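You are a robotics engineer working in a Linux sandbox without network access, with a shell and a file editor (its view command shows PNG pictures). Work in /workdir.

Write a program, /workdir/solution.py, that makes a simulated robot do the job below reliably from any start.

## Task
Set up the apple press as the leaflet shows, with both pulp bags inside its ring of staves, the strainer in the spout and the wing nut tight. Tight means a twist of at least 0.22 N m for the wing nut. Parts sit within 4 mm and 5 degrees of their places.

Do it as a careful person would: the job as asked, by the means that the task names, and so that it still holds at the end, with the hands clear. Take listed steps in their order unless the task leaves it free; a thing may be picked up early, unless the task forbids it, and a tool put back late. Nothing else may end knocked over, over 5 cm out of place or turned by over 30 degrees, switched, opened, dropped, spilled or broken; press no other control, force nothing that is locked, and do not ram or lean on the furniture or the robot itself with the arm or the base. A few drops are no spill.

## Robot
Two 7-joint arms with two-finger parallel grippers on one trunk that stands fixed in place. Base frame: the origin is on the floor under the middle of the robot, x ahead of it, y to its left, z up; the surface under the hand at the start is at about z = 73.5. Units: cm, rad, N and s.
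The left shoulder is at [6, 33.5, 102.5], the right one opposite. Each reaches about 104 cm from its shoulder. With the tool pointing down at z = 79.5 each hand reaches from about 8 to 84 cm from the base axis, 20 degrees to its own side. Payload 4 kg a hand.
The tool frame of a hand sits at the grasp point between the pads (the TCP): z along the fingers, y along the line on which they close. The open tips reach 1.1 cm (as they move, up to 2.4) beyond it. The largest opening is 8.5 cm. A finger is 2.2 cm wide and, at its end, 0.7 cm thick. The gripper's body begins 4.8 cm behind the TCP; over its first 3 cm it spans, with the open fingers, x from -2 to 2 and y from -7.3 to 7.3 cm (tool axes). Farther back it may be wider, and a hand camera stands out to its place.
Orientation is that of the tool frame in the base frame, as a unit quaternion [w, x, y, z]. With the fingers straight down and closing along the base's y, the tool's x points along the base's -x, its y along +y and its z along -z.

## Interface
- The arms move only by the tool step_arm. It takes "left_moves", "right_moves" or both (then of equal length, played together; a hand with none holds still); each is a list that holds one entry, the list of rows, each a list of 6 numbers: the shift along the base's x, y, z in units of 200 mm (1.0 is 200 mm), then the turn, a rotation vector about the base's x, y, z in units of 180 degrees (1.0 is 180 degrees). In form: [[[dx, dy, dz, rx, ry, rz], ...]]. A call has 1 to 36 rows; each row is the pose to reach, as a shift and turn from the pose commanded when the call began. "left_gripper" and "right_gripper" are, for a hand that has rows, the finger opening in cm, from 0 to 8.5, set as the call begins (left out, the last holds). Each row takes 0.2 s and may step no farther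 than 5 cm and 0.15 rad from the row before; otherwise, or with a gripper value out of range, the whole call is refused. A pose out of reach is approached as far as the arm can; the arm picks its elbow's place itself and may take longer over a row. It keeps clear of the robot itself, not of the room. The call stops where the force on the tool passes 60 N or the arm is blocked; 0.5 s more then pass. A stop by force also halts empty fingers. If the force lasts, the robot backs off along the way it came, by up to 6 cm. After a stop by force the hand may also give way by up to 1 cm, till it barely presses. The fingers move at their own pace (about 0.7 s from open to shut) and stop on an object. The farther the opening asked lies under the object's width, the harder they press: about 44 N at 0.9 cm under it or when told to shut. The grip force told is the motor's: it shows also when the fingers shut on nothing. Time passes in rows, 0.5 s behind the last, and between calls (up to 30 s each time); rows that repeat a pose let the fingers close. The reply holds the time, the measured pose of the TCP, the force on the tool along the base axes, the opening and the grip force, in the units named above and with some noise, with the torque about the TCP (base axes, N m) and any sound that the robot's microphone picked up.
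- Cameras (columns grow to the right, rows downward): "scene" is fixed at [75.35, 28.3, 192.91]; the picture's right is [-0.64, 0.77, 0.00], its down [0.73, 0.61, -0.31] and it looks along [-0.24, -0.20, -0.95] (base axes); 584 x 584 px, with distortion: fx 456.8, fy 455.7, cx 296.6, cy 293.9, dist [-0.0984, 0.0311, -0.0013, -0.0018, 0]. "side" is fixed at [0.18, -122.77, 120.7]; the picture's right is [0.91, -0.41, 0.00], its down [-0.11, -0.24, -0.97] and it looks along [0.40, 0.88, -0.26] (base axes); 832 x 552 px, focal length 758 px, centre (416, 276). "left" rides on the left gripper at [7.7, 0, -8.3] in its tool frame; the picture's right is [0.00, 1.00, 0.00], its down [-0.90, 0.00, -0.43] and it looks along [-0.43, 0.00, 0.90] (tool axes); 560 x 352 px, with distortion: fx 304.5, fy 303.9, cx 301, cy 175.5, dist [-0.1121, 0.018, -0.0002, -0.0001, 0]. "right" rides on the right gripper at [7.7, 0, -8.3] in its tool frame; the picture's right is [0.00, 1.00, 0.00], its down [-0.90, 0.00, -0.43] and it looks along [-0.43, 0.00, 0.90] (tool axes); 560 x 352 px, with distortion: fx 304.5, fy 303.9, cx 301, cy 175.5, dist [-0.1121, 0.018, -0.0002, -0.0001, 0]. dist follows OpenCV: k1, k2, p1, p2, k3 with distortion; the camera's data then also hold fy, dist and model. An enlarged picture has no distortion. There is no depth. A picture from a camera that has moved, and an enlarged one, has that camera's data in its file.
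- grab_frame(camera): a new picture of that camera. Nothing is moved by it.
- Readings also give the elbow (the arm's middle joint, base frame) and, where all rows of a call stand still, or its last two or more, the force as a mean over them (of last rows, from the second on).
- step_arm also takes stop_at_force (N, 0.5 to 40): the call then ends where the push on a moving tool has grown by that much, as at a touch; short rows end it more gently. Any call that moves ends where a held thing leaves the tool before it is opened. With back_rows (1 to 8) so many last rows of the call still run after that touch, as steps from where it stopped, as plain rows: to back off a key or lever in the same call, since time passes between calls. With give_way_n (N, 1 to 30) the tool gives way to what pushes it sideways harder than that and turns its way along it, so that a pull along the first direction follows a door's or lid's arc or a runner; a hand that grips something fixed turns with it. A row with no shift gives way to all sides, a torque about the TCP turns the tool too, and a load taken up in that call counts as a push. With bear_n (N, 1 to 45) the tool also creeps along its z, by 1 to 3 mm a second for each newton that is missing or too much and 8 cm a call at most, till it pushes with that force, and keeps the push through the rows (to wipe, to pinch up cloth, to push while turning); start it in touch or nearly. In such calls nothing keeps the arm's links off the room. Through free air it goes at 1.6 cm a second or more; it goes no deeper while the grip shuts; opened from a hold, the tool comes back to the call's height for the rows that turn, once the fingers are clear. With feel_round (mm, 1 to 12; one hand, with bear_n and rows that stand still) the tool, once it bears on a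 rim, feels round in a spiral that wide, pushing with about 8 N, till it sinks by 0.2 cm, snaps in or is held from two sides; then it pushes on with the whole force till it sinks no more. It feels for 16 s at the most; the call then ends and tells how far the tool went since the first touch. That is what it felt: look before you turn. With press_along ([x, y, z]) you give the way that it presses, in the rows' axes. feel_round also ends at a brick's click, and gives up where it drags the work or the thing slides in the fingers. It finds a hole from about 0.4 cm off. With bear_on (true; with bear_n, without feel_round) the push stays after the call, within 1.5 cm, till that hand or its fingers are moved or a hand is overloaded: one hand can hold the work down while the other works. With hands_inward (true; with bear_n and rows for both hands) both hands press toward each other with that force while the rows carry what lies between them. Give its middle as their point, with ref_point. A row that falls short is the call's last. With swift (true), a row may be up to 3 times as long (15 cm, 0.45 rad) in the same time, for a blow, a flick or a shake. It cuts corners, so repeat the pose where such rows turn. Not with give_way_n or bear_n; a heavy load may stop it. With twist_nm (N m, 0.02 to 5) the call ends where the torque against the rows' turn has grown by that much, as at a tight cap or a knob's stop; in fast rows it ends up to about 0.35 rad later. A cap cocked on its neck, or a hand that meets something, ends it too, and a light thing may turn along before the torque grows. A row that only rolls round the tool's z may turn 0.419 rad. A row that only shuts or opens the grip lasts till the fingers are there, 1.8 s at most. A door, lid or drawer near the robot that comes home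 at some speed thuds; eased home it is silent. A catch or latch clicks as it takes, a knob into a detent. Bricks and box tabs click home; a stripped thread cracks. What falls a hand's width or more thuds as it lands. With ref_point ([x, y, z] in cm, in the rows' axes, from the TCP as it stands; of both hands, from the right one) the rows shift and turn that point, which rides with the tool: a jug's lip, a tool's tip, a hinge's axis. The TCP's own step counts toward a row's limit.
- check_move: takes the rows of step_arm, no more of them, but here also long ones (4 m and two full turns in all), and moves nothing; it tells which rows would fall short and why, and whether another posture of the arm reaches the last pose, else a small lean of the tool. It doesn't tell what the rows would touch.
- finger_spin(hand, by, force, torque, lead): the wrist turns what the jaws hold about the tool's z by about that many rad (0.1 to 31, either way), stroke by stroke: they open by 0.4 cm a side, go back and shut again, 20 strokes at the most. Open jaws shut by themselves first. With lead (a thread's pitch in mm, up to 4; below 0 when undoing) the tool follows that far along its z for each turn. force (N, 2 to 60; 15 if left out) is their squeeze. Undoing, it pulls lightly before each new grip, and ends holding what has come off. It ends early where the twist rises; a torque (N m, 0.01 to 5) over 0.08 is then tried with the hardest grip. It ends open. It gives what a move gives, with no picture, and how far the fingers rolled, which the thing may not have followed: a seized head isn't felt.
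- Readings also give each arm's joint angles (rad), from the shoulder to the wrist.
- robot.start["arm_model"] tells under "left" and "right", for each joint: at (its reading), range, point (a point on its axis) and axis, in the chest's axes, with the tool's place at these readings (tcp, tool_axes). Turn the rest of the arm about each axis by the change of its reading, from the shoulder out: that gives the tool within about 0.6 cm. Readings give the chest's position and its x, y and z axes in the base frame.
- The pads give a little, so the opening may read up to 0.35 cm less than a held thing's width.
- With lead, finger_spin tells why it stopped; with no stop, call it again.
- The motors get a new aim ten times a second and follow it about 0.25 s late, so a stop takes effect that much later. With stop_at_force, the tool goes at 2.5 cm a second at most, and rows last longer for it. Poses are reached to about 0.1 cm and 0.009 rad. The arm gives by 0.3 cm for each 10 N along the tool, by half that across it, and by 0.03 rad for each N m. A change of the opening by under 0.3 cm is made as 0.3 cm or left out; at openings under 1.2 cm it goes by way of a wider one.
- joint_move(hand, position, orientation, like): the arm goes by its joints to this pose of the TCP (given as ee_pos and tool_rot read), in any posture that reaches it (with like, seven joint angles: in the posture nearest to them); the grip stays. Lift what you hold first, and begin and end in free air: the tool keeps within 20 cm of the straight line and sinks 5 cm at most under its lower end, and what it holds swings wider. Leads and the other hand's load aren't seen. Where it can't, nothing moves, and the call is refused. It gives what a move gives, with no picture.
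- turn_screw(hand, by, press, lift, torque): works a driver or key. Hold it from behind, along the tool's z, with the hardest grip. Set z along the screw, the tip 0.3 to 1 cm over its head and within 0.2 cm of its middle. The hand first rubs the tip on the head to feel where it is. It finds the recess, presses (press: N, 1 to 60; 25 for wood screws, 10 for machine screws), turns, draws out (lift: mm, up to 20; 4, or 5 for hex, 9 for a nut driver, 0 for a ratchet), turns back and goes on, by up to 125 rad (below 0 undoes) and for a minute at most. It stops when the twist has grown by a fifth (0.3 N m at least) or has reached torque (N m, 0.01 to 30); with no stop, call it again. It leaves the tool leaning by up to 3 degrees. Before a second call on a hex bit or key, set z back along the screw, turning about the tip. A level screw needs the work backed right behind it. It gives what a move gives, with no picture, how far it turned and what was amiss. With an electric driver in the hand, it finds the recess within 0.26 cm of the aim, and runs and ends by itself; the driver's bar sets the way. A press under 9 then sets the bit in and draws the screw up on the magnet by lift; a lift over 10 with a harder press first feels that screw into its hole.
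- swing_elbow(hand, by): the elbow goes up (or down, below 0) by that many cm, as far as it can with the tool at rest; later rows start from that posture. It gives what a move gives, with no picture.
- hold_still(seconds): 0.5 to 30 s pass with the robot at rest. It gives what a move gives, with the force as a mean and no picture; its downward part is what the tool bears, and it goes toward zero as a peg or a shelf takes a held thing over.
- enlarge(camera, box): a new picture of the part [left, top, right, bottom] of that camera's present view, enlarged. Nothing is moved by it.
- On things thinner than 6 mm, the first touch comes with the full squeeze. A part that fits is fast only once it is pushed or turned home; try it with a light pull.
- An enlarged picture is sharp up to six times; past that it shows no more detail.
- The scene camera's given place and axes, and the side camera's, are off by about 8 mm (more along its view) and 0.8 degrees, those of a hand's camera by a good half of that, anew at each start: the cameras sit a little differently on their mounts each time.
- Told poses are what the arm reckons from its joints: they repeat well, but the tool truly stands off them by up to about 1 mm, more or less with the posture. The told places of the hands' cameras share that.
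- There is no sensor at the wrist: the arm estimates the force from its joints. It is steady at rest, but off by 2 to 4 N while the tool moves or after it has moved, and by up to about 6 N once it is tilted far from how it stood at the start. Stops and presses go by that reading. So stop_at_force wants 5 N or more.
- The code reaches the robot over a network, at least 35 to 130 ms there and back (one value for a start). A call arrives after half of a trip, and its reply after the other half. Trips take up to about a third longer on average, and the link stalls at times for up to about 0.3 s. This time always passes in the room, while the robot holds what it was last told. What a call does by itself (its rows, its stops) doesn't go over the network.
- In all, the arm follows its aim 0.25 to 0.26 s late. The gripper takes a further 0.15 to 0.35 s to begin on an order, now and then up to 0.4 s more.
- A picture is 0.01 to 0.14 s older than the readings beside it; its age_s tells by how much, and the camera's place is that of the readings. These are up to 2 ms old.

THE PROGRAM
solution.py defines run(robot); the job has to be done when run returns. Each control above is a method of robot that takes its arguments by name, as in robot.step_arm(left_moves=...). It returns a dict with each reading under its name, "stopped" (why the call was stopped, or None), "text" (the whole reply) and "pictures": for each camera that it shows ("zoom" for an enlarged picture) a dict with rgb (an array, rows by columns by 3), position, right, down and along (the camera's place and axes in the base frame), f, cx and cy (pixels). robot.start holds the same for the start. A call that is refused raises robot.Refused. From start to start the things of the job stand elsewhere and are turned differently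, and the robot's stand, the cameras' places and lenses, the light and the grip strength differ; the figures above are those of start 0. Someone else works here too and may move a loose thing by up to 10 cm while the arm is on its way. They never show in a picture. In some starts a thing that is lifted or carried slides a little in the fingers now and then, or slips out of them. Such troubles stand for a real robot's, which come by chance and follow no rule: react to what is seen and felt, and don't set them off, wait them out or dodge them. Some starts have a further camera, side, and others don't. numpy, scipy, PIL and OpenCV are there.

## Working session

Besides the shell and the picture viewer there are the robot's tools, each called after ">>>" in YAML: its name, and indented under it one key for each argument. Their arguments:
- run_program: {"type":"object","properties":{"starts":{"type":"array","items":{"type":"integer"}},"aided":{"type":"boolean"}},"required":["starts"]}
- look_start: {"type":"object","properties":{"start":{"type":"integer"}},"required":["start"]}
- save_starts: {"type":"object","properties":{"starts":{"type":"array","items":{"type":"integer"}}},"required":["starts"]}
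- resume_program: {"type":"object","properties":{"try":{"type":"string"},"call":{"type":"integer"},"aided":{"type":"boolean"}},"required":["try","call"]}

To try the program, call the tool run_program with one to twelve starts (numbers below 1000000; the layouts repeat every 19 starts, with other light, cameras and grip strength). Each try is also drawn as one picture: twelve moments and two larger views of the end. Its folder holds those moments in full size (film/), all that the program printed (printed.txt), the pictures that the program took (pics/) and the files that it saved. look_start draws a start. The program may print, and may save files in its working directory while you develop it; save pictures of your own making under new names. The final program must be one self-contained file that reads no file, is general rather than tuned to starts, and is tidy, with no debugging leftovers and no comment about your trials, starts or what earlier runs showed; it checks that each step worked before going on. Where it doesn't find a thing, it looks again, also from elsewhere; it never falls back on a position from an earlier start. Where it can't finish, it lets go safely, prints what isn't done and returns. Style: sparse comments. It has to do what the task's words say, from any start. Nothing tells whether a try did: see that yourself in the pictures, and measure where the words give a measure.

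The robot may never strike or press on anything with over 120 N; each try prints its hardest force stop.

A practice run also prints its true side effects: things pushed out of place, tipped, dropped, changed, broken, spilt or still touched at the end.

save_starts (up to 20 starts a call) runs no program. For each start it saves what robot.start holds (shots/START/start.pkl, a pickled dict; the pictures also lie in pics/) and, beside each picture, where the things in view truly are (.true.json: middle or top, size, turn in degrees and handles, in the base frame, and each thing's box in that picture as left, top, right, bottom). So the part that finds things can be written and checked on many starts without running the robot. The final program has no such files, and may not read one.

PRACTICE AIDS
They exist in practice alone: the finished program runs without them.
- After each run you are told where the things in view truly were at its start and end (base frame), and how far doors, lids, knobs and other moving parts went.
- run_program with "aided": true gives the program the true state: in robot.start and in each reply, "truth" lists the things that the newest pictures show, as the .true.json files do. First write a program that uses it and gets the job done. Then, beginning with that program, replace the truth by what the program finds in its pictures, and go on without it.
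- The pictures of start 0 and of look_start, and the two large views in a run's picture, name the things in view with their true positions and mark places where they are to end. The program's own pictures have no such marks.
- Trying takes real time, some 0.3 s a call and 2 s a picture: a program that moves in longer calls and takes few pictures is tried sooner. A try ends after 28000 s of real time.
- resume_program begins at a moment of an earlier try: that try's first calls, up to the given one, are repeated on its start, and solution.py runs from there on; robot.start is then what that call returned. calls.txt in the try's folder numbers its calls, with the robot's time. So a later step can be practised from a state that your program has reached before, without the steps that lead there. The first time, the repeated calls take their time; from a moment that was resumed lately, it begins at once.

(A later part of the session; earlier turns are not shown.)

```bash
cd /workdir && ls && wc -l solution.py && diff -r src src_v10 && echo same
```

```text
build.sh
pics
runs
shots
solution.py
src
src_v1
src_v10
src_v2
src_v3
src_v4
src_v5
src_v6
src_v7
src_v8
src_v9
start0
w
1974 solution.py
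same
```

```bash
cd /workdir && cat src/60_job*
```

```text
# ---------------------------------------------------------------- moving a part

NUDGES = [(0, 0), (0, 0), (0.2, 0), (-0.2, 0), (0, 0.15), (0, -0.15)]
SLIDES = lattice(np.arange(-0.45, 1.6, 0.15), np.arange(-0.6, 0.61, 0.15), rad(np.arange(-20, 21)), [0], [0])
SKEWS = lattice(np.arange(-0.3, 0.31, 0.15), np.arange(-0.4, 0.41, 0.1), rad(np.arange(-7.5, 8, 1.5)), rad(np.arange(-12, 13, 2)), [0])
HEADINGS = rad(np.arange(0, 360, 30))
PUSH_LEANS = np.vstack([(0, 0), disc(rad(20), 8), disc(rad(40), 8)])
MOST_SHOVES = 7
SWIVEL = {BAG: (4, 0), STRAINER: (6, 0), NUT: (3, 3)}

UPRIGHT, QUARTER_TURNS = np.eye(3), [rot_v((x, y, 0)) for x, y in disc(PI / 2, 4)]

# How a part may be left on the table for a new grasp, if it cannot be stood up.
RESTS = {STAVE: [LYING, LYING @ rot_z(PI / 2)], STRAINER: [LYING], NUT: [LYING], BAG: [rot_y(-PI / 2), rot_y(PI / 2)]}


class Mover(Scene):
    def __init__(self, robot):
        super().__init__(robot)
        self.plan, self.failed, self.retries = None, collections.Counter(), collections.Counter()

    def carry(self, plan):
        self.failed[plan.arm, id(plan.grasp)] += 1
        self.take(plan)
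        if plan.onward:
            self.travel(plan.arm, plan.goal.T @ inv(plan.thing.local))
            self.check_hold(plan.arm, plan.thing.surround(0), True)
            self.carry(plan.onward)
        else:
            self.set_down(plan.arm, plan.grasp, plan.goal, abs(plan.goal.T[2, 2] - plan.start.T[2, 2]) > 0.02)
            self.failed.clear()

    def take(self, plan):
        """Grips a part where it lies, or in the other hand, and lifts it clear."""
        arm, thing, grasp, site = plan[1:5]
        giver = self.partner(arm) if site.place is ALOFT else None
        thing.move(min(thing.shape.likes(thing.T), key=lambda T: norm(difference(T, site.T)[1])))
        self.travel(arm, shifted(thing.T @ grasp.tool, HOVER * site.way), grasp.before, not giver)
        if not self.confirm(thing, arm.view(thing.surround(0))):
            raise Astray(thing, "has been moved")
        tool = thing.T @ grasp.tool
        arm.move(shifted(tool, (HOVER - 1) * site.way), tool, stop_at_force=9)
        if not arm.stopped:
            arm.settle(tool, 0.08)
            arm.jaws(max(0, grasp.width - 1.5))
        if abs(arm.gap - grasp.width) > min(0.35, 0.6 * grasp.width):
            arm.jaws(grasp.before)
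            arm.move(shifted(tool, HOVER * site.way))
            raise Astray(thing, "was missed")
        centred = pos(inv(arm.T) @ tool) * [1, 0, 1]
        thing.put(arm.T @ shifted(inv(grasp.tool), centred), arm)
        arm.held, arm.held_gap = thing, arm.gap
        given, self.plan = self.plan, plan
        if giver:
            giver.held = None
            giver.loosen(given.grasp.after)
            giver.move(giver.aim @ flat(z=-12))
        arm.move(*[shifted(arm.aim, site.pull + h * UP) for h in (0.5, site.rise)], step=1.2)
        if not giver:
            self.draw_in(arm)

    def draw_in(self, arm):
        """Brings a part that was lifted near the table's edge further over the table before it goes higher."""
        def safety(shift):
            return min(self.inland(arm.held.middle + shift), 10) - 0.15 * norm(shift[:2]) - 0.3 * shift[2]

        shifts = [np.r_[xy, z] for length in (5, 10) for xy in disc(length, 12) for z in (3, 6, 10)]
        for shift in sorted((shift for shift in shifts if safety(shift) > safety(0 * UP)), key=safety, reverse=True):
            goal = shifted(arm.aim, shift)
            if all(arm.solve(T)[1] < 1.5 and self.room(arm, arm.gap, T, 2) >= 2 for T in between([arm.aim, goal, raised(goal, 8)], 2, 1)):
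                arm.move(goal)
                return

    def check_hold(self, arm, points, shaken):
        """Sights the held part from two heights, so that no edge behind it misleads; returns the lower picture."""
        low = arm.aim
        arm.move(raised(low, 3))
        upper = arm.view(arm.held.surround(1))
        arm.move(low)
        view = arm.view(points)
        upper.tool = view.tool
        upper.correct(arm.cam_error)
        self.refit_held(arm, [upper, view], shaken)
        return view

    def refit_held(self, arm, views, shaken):
        """Takes note of how the held part has slid down, slid across, pitched or swivelled between the pads."""
        thing, shape, others, closing = arm.held, arm.held.shape, self.others(arm.held), arm.T[:3, 1]
        pads, down = apply(arm.T, [0, 0, reach(arm.gap) - 0.8]), unit(closing[2] * closing - UP + 0.05 * arm.T[:3, 2])
        across, ways = np.cross(down, closing), np.zeros((5, 6))
        ways[:2, :3], ways[2:, 3:] = (down, across), (closing, down, across)
        loose = np.r_[0.4, 0.3, rad([10, *SWIVEL.get(shape, (0, 0))]) + 1e-4]
        firm = loose if shaken or shape in (BAG, STRAINER) else loose * [1, 0.2, 0.07, 0.5, 0.5]

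        def likeliest(moves):
            return moves[best_of(views, shape, thing.T, [twisted(thing.T, x @ ways, pads) for x in moves], others, 0.15)] / loose

        tries = [(firm, likeliest(SKEWS) if shape is STRAINER else 0), (loose, likeliest(SLIDES))]
        tries += [(loose, [0, 0, 0, s, 0]) for s in (-1.2, 1.2) if shape is BAG]
        fits = [fit(views, shape, thing.T, others, SPANS[2:], sizes[:, None] * ways, pads, start) for sizes, start in tries]
        support = np.array([evidence(views, shape, T, others) for T in fits])
        support[0] += 0.1
        if support.max() > SURE + 0.1:
            thing.move(fits[support.argmax()])

    def offset_of(self, site, view):
        """How far from its reckoned place the picture shows a site, or None if it does not show it."""
        landmark, holder = site.place.landmark, site.holder
        if not landmark:
            return np.zeros(3)
        others = self.others(holder)
        seen = fit([view], landmark, holder.T, others, SPANS[1:], ON_TABLE * [1, 1, 1, 1, 1, 0.01], pos(site.T))
        return pos(seen @ inv(holder.T) @ site.T) - pos(site.T) if view.support(landmark, seen, others) > SURE else None

    def lower(self, arm, site, shaken, nudge):
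        """Sights the held part over a site and lowers it by feel; returns how far it stays above."""
        thing, place, goal = arm.held, site.place, raised(site.T, site.slack)
        view = self.check_hold(arm, np.vstack([thing.surround(0), pos(site.T) + stack((disc(3.5, 8), place.depth))]), shaken)
        offset = self.offset_of(site, view)
        if offset is None:
            offset, view, holder, others = np.zeros(3), arm.view(), site.holder, self.others(site.holder)
            if holder not in self.lost and len(view.edges(holder.shape, holder.T, others)) > 150 and not self.confirm(holder, view):
                raise Astray(holder, "has been moved")
        if thing.shape is BAG:  # gripped off its middle, it swivels back as it is let go
            goal = goal @ flat(yaw=rad(1.6) * np.clip(pos(inv(thing.local))[1] / 2, -1, 1))
        tool = shifted(goal @ inv(thing.local), offset + rot_z(yaw_of(arm.T)) @ [*nudge, 0])
        entry = raised(tool, max(place.depth - site.slack, 0) + 0.6)
        arm.move(*[shifted(entry, site.pull + h * UP) for h in (site.rise - place.depth - 0.6, 0)], entry, stop_at_force=9)
        if not arm.stopped:
            arm.settle(entry)
            arm.move(raised(tool, -0.7), step=(place.depth + 1.3) / 28, stop_at_force=place.push)
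        return thing.T[2, 3] - goal[2, 3]

    def set_down(self, arm, grasp, site, shaken, anyhow=False):
        """Brings the held part into a site, lets go and looks whether it stays."""
        thing, depth = arm.held, site.place.depth - site.slack
        above = shifted(site.T, site.pull + (site.slack + site.rise) * UP)
        self.travel(arm, above @ inv(thing.local))
        for attempt, nudge in enumerate(NUDGES):
            short = self.lower(arm, site, shaken or attempt > 0, nudge)
            borne, home = short > -0.55 - site.slack, short < min(0.6, 0.45 * depth) or attempt > 0 and short < depth - 0.9
            if borne and home or attempt > 0 and anyhow:
                break
            arm.move(raised(arm.aim, site.rise - short), step=1.2)
        else:
            raise Astray(site.holder or self.pan, "does not take the %s" % thing.shape.name)
        arm.let_go().put(site.T, site.holder, site.holder and site.place)
        arm.loosen(grasp.after)
        arm.move(shifted(arm.aim, HOVER * site.way), step=1.2)
        view = arm.view(thing.surround(2))
        if not (self.confirm(thing, view, need=0.6) or self.inspect(thing)):
            raise Astray(thing, "did not stay in its place")
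        offset = self.offset_of(site, view)
        miss = misfit(thing.T if offset is None else shifted(thing.T, -offset), site) if site.holder else 0
        if thing.shape is BAG and miss > 0.8:
            self.retries[thing] += 1
            if self.retries[thing] < 3 + 3 * (miss > 1) and self.plan_for(thing, goals_of(BAG, [site], self.others(thing))):
                thing.put(thing.T)
        elif miss > 1:
            raise Astray(thing, "does not sit right")

    def put_back(self):
        """Sets the held part down where it came from, or on a free spot if it came from the other hand."""
        arm, thing, grasp, site = self.plan[1:5]
        if site.place is ALOFT:
            site = best_site(arm, grasp, grasp.after, self.rests(thing, [UPRIGHT]), self.others(thing), np.inf)[1]
        if not site:
            raise Hopeless("there is no room to set the %s down" % thing.shape.name)
        self.set_down(arm, grasp, site._replace(rise=shaft(thing.shape, shifted(site.T, site.pull), self.others(thing))), True, True)

    def holds(self, shape, arms):
        return [(arm, grasp, grasp.cost + 0.3 * (arm in self.parked) + 1.5 * self.failed[arm, id(grasp)])
                for grasp in GRASPS[shape] for arm in arms]

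    def plan_for(self, thing, goals, T=None):
        """The best plan for a part as it lies, or as it would at T."""
        starts = starts_of(thing if T is None else Thing(thing.shape, T), self.pan)
        return plan_move(self.holds(thing.shape, self.arms), thing, starts, goals, self.others(thing))

    def rests(self, thing, turns):
        """Sites on free spots of the table for a part turned in one of these ways."""
        poses = [flat(*spot, yaw) @ pose(R=R) for spot in self.free_spots(thing) for yaw in HEADINGS for R in turns]
        return goals_of(thing.shape, [Site(raised(T, -thing.shape.foot(T))) for T in poses], self.others(thing))

    def relay(self, thing, goals, turn=UPRIGHT):
        """The best plan by which one hand holds a part in the air, turned so, and the other takes it on to a goal."""
        shape, others, starts, plans = thing.shape, self.others(thing), starts_of(thing, self.pan), []
        spots = [(xy, z, abs(xy[1]) / 30 + z / 15 + 2 * (norm(xy - pos(self.pan.T)[:2]) < 16))
                 for xy in grid((49, 0), 16, 8) if self.inland(xy) > 2 for z in (15, 26)]
        stops = [Site(flat(*xy, TABLE + z, yaw) @ pose(R=turn), place=ALOFT, cost=cost) for xy, z, cost in spots for yaw in HEADINGS]
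        stops = goals_of(shape, [stop for stop in stops if clearance(shape, stop.T, others, 6) >= 6], others)
        for arm, grasp, cost in self.holds(shape, self.arms):
            from_own_side = [stop for stop in stops if stop.T[1, :3] @ grasp.tool[:3, 2] * arm.sign < -0.6]
            plans.append(plan_move([(arm, grasp, cost)], thing, starts, from_own_side, others))
        best = None
        for plan in sorted(filter(None, plans), key=lambda plan: plan.cost):
            if not best or plan.cost + 2 < best.cost:
                hand = Thing(hand_shape(plan.grasp.after + 1), plan.goal.T @ plan.grasp.tool)
                aloft = [Site(T, place=ALOFT) for T in shape.likes(plan.goal.T)]
                onward = plan_move(self.holds(shape, [self.partner(plan.arm)]), thing, aloft, goals, others + [hand])
                if onward and (not best or plan.cost + onward.cost < best.cost):
                    best = plan._replace(cost=plan.cost + onward.cost, onward=onward)
        return best

    def stopover(self, thing, stops, goals):
        """The best plan that brings a part to a stop from which it can be taken on to a goal."""
        for _ in range(12):
            plan = self.plan_for(thing, stops)
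            if not plan or self.plan_for(thing, goals, plan.goal.T):
                return plan
            stops = [stop for stop in stops if not any(np.allclose(T, stop.T) for T in thing.shape.likes(plan.goal.T))]
        return None

    def detours(self, thing, goals):
        """Plans that bring a part nearer to its goals: stood up elsewhere, handed over, or laid where there is room."""
        shape = thing.shape
        standing = goals_of(shape, self.sites(shape, RACK, TRAY), self.others(thing))
        if shape not in (STAVE, STRAINER):
            standing += self.rests(thing, [UPRIGHT])
        yield self.stopover(thing, standing, goals) or self.relay(thing, goals)
        if not thing.holder:
            lying = self.rests(thing, RESTS.get(shape, []))
            yield from (self.relay(thing, goals, turn) for turn in QUARTER_TURNS)
            yield self.relay(thing, standing) or self.stopover(thing, lying, goals + standing)
            yield self.plan_for(thing, standing) or self.plan_for(thing, lying)

    def plan_next(self, shape, seats):
        """The best way to bring on a part of this shape: strays first, far seats and far staves before near ones."""
        parts = sorted((t for t in self.every(shape) if t.holder is not self.pan), key=lambda t: -self.strain(t.middle))
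        seats = sorted(seats, key=lambda seat: -self.strain(pos(seat.T)))
        for group in ([t for t in parts if not t.holder], [t for t in parts if t.holder]):
            strays = [t for t in self.inside(None) if t not in group and t is not self.pan]
            free = [seat for seat in seats if group and clearance(shape, seat.T, strays, 0.2) > 0.1]
            goals = goals_of(shape, [seat._replace(cost=min(1.5 * k, 3)) for k, seat in enumerate(free)], self.others(*group[:1]))
            plans = {}
            for thing in group:
                source = thing.holder or thing
                plans[source] = plans.get(source) or self.plan_for(thing, goals)
            plan = min(filter(None, plans.values()), key=lambda plan: plan.cost, default=None)
            plan = plan or next((plan for thing in group for plan in self.detours(thing, goals) if plan), None)
            if plan:
                return plan
        return None

    def on_plate(self):
        """The washer or nut that has fallen on the plate, if any."""
        foot = pos(self.every(PLATE)[0].T)
        return next((t for t in self.every(WASHER) + self.every(NUT)
                     if not t.holder and norm((t.middle - foot)[:2]) < 5.4 and t.middle[2] > foot[2] + 1), None)

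    def dig_out(self, stray):
        """The next plan to free a part on the plate: the stack comes off the spindle, then the part off the plate."""
        thing = next((t for shape in (WASHER, BLOCK, PLATE) for t in self.every(shape) if t.holder is self.pan), stray)
        goals = goals_of(thing.shape, self.sites(thing.shape, TRAY), self.others(thing))
        goals += self.rests(thing, [UPRIGHT] + RESTS.get(thing.shape, []))
        plan = self.plan_for(thing, goals)
        if thing is stray:
            return plan or next(filter(None, self.detours(stray, goals)), None)
        if plan:
            stray.put(stray.T, thing if thing.shape is PLATE else None)
            self.lost.append(stray)
        return plan

    def shoves(self, thing):
        """Strokes of shut fingers that push a part over the table toward more room, the most useful first."""
        shape, others, hand, pushes = thing.shape, self.others(thing), hand_shape(0), []

        def room(shift):
            return clearance(shape, shifted(thing.T, shift), others, 9)

        touch = min(room(0 * UP), 0) - 0.15
        level = min(0.25 * (thing.middle[2] - TABLE) + 0.08, 0.6) - 0.06 * min(self.retries[thing], 2)
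        for way in np.c_[disc(1, 24), np.zeros(24)]:
            free = itertools.takewhile(lambda s: room(s * way) > touch and self.inland(thing.middle + s * way)
                                       > min(self.inland(thing.middle) - 0.3, -2), range(1, 11))
            pushes += [(room(s * way + 3 * UP) - room(3 * UP) + 0.15 * s, s, way) for s in free if s in (2, 4, 7, 10)]
        for _, length, way in sorted((push for push in pushes if push[0] > 0), key=lambda push: -push[0]):
            for lean, yaw, arm in itertools.product(PUSH_LEANS, np.arctan2(way[1], way[0]) + rad([90, -90, 0, 180]), self.arms):
                T = pose(thing.middle, rot_v((*lean, 0)) @ hand_rot(yaw)) @ flat(z=-reach(0))
                T = raised(T, level - hand.foot(T))
                while clearance(hand, T, [thing], 0.5) < 0.5:
                    T = shifted(T, -0.25 * way)
                end = shifted(T, (length + 0.5) * way)
                stroke = [T @ flat(z=-8), T, end, shifted(end, -way), shifted(end, -way) @ flat(z=-8)]
                if (all(arm.solve(P)[1] < 2 for P in stroke) and clearance(hand, stroke[0], [thing], 0.5) >= 0.5
                        and all(clearance(hand, P, others, 0.3) >= 0.3 for P in between(stroke, 1.5, 1))):
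                    yield arm, stroke, length * way

    def shove(self, shape):
        """Frees a stray part that no hand can take where it lies; failing that, doubts that it lies there."""
        strays = [thing for thing in self.inside(None) if thing.shape is shape]
        for thing in strays:
            if shape.foot(thing.T) < 0.4 and self.retries[thing] < MOST_SHOVES:
                for arm, stroke, shift in self.shoves(thing):
                    self.travel(arm, stroke[0], 0.01)
                    arm.move(*stroke[1:3], stop_at_force=10)
                    arm.move(*[shifted(P, pos(arm.T - stroke[2])) for P in stroke[3:]])
                    thing.move(shifted(thing.T, shift))
                    self.retries[thing] += 1
                    raise Astray(thing, "had to be pushed free")
        if strays and len(self.dead_ends) < MOST_SWEEPS:
            self.dead_ends.append(strays[0].middle)
            raise Astray(strays[0], "cannot be taken where it seems to lie")
        raise Hopeless("there is no way to bring the %s to its place" % shape.name)


# ---------------------------------------------------------------- the job

ORDER = (STRAINER, BAG, STAVE, HOOP, PLATE, BLOCK, WASHER, NUT)
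NUT_SEAT, KEY_GAP, TWIST = 18.33, 4.6, 0.45
MOST_STEPS = 80


class Job(Mover):
    def __init__(self, robot):
        super().__init__(robot)
        self.tight, self.done = False, False
        self.troubles = Trouble, robot.Refused, np.linalg.LinAlgError, cv2.error

    def key(self, arm, lean, yaw, height):
        """The hand over the spindle with its open finger tips at a height."""
        tips = pos(self.pan.T) + height * UP
        T = pose(tips + reach(KEY_GAP) * UP, hand_rot(yaw))
        return turned(T, lean * unit(np.cross(UP, arm.shoulder - tips)), tips + 0.7 * UP)

    def best_key(self):
        """The arm, lean and middle heading at which the wrist turns most freely over the spindle."""
        options = []
        for arm, lean, yaw in itertools.product(self.arms, rad([0, 4, 8, 12]), rad(np.arange(0, 360, 10))):
            q, cost = arm.solve(self.key(arm, lean, yaw, SPINDLE_TOP + 4.5))
            if q is not None:
                options.append((cost + 6 * lean + abs(q[6]) + 0.3 * (arm in self.parked), arm, lean, yaw))
        if not options:
            raise Hopeless("the wing nut is out of reach")
        return min(options, key=lambda o: o[0])[1:]

    def watch_nut(self, nut, arm):
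        """The nut's height on the spindle from a picture; its turn is noted too."""
        view, others = arm.view(apply(nut.T, NUT.cloud * [1, 4, 1])), self.others(nut)
        T = flat(*pos(self.pan.T)[:2], nut.T[2, 3], yaw_of(nut.T))
        poses = [T @ flat(z=z, yaw=a) for a in rad(np.arange(-30, 31, 1.5)) for z in (-0.3, -0.1, 0.1)]
        T = fit([view], NUT, poses[best_of([view], NUT, T, poses, others, 0.2)], others, freedom=FREE[[2, 5]])
        if view.support(NUT, fit([view], NUT, T, others), others) < SURE:
            raise Astray(nut, "has left the spindle")
        nut.move(T)
        return float(np.clip(T[2, 3] - TABLE, NUT_SEAT, SPINDLE_TOP))

    def tighten(self):
        """Runs the wing nut down with a finger behind each wing, half a turn a stroke."""
        nut = self.every(NUT)[0]
        arm, lean, heading = self.best_key()
        end, height = heading - rad(95), SPINDLE_TOP - 0.32
        key = functools.partial(self.key, arm, lean)

        def roll(start, stop, level, step):
            return [key(yaw, level) for yaw in np.linspace(start, stop, int(abs(stop - start) / step) + 2)[1:]]

        def twist_at(yaw):
            arm.play([key(yaw, height + 1.4)] * 4)
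            return -arm.torque @ arm.T[:3, 2]

        self.travel(arm, key(heading, height + 4.4), KEY_GAP)
        for _ in range(24):
            height = self.watch_nut(nut, arm)
            start = end + rad(50) + (yaw_of(nut.T) - rad(32) - end - rad(50)) % PI
            arm.move(key(heading, height + 4.4))
            arm.play(roll(heading, start, height + 4.4, 0.35))
            arm.move(key(start, height + 1.4), stop_at_force=8)
            heading = start
            if not arm.stopped:
                arm.play(roll(start, end, height + 1.4, 0.25) + [key(end, height + 1.4)], twist_nm=0.3)
                heading = end + wrap(-difference(key(end, 0), arm.T)[1] @ arm.T[:3, 2] - 2) + 2
                nut.move(flat(*pos(nut.T), min(heading + rad(55), start + rad(32))))
            tight = False
            if arm.stopped and heading != start:
                arm.move(key(heading + rad(14), height + 1.4))
                free = np.mean([twist_at(heading + rad(a)) for a in (11, 9)])
                for heading in heading + rad(np.arange(6, -30, -1.5)):
                    tight = twist_at(heading) - free > TWIST
                    if tight:
                        break
                nut.move(flat(*pos(nut.T), heading + rad(57)))
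            heading += rad(12)
            for _ in range(2):
                arm.move(key(heading, height + 1.4), key(heading, height + 4.4))
                if not arm.stopped:
                    break
            if tight:
                if self.watch_nut(nut, arm) > NUT_SEAT + 0.5:
                    raise Hopeless("the wing nut binds before it is down")
                self.tight = True
                return
        raise Hopeless("the wing nut does not get tight")

    def review(self):
        """A last look at the parts that could have shifted unseen."""
        for thing in self.every(STRAINER) + self.every(HOOP):
            site = Site(self.pan.T @ thing.place.local, self.pan, thing.place)
            if not (self.inspect(thing) and misfit(thing.T, site) < 1 or self.examine(thing) > SURE and thing.holder):
                raise Astray(thing, "has shifted")
        self.done = True

    def advance(self):
        """Does whatever is needed next."""
        if self.outline is None:
            self.take_stock()
        elif self.left.held or self.right.held:
            self.put_back()
        elif self.lost:
            self.locate(self.lost[0])
            del self.lost[0]
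        else:
            shape, stray = next((shape for shape in ORDER if self.sites(shape, PAN)), None), self.on_plate()
            trapped = stray and (stray.shape is not shape or sum(self.failed.values()) > 2)
            plan = shape and not trapped and self.plan_next(shape, self.sites(shape, PAN)) or stray and self.dig_out(stray)
            if plan:
                self.carry(plan)
            elif shape:
                self.shove(stray.shape if stray else shape)
            elif not self.tight:
                self.tighten()
            else:
                self.review()

    def work(self):
        for _ in range(MOST_STEPS):
            try:
                self.advance()
            except self.troubles as trouble:
                print("Trouble:", trouble)
                if isinstance(trouble, Astray) and trouble.thing not in self.lost:
                    self.lost.append(trouble.thing)
            if self.done:
                return
        raise Hopeless("too much has gone wrong")

    def withdraw(self):
        """Sets down what is still held, at its source or else right below, and takes the hands clear."""
        with contextlib.suppress(*self.troubles):
            if self.left.held or self.right.held:
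                self.put_back()
        for arm in self.arms:
            with contextlib.suppress(*self.troubles):
                if arm.held:
                    arm.move(raised(arm.aim, -arm.held.shape.foot(arm.held.T) - 0.5), stop_at_force=8)
                    arm.let_go()
                    arm.loosen(self.plan.grasp.after)
                    arm.move(raised(arm.aim, HOVER))
        for arm in self.arms:
            with contextlib.suppress(*self.troubles):
                self.park(arm)

    def undone(self):
        seated = [t.place for t in self.others() if t.holder is self.pan]
        empty = collections.Counter(place.shape.name for place in PLACES[PAN] if not any(place is p for p in seated))
        return ["%d x %s not in place" % (n, name) for name, n in empty.items()] + ["wing nut not tight"] * (not self.tight)


def run(robot):
    job = Job(robot)
    try:
        job.work()
    except Exception as failure:
        print("Stopped:", failure)
    job.withdraw()
    print("Not done: " + "; ".join(job.undone()) if job.undone() else "The press is set up and its wing nut is tight.")
```

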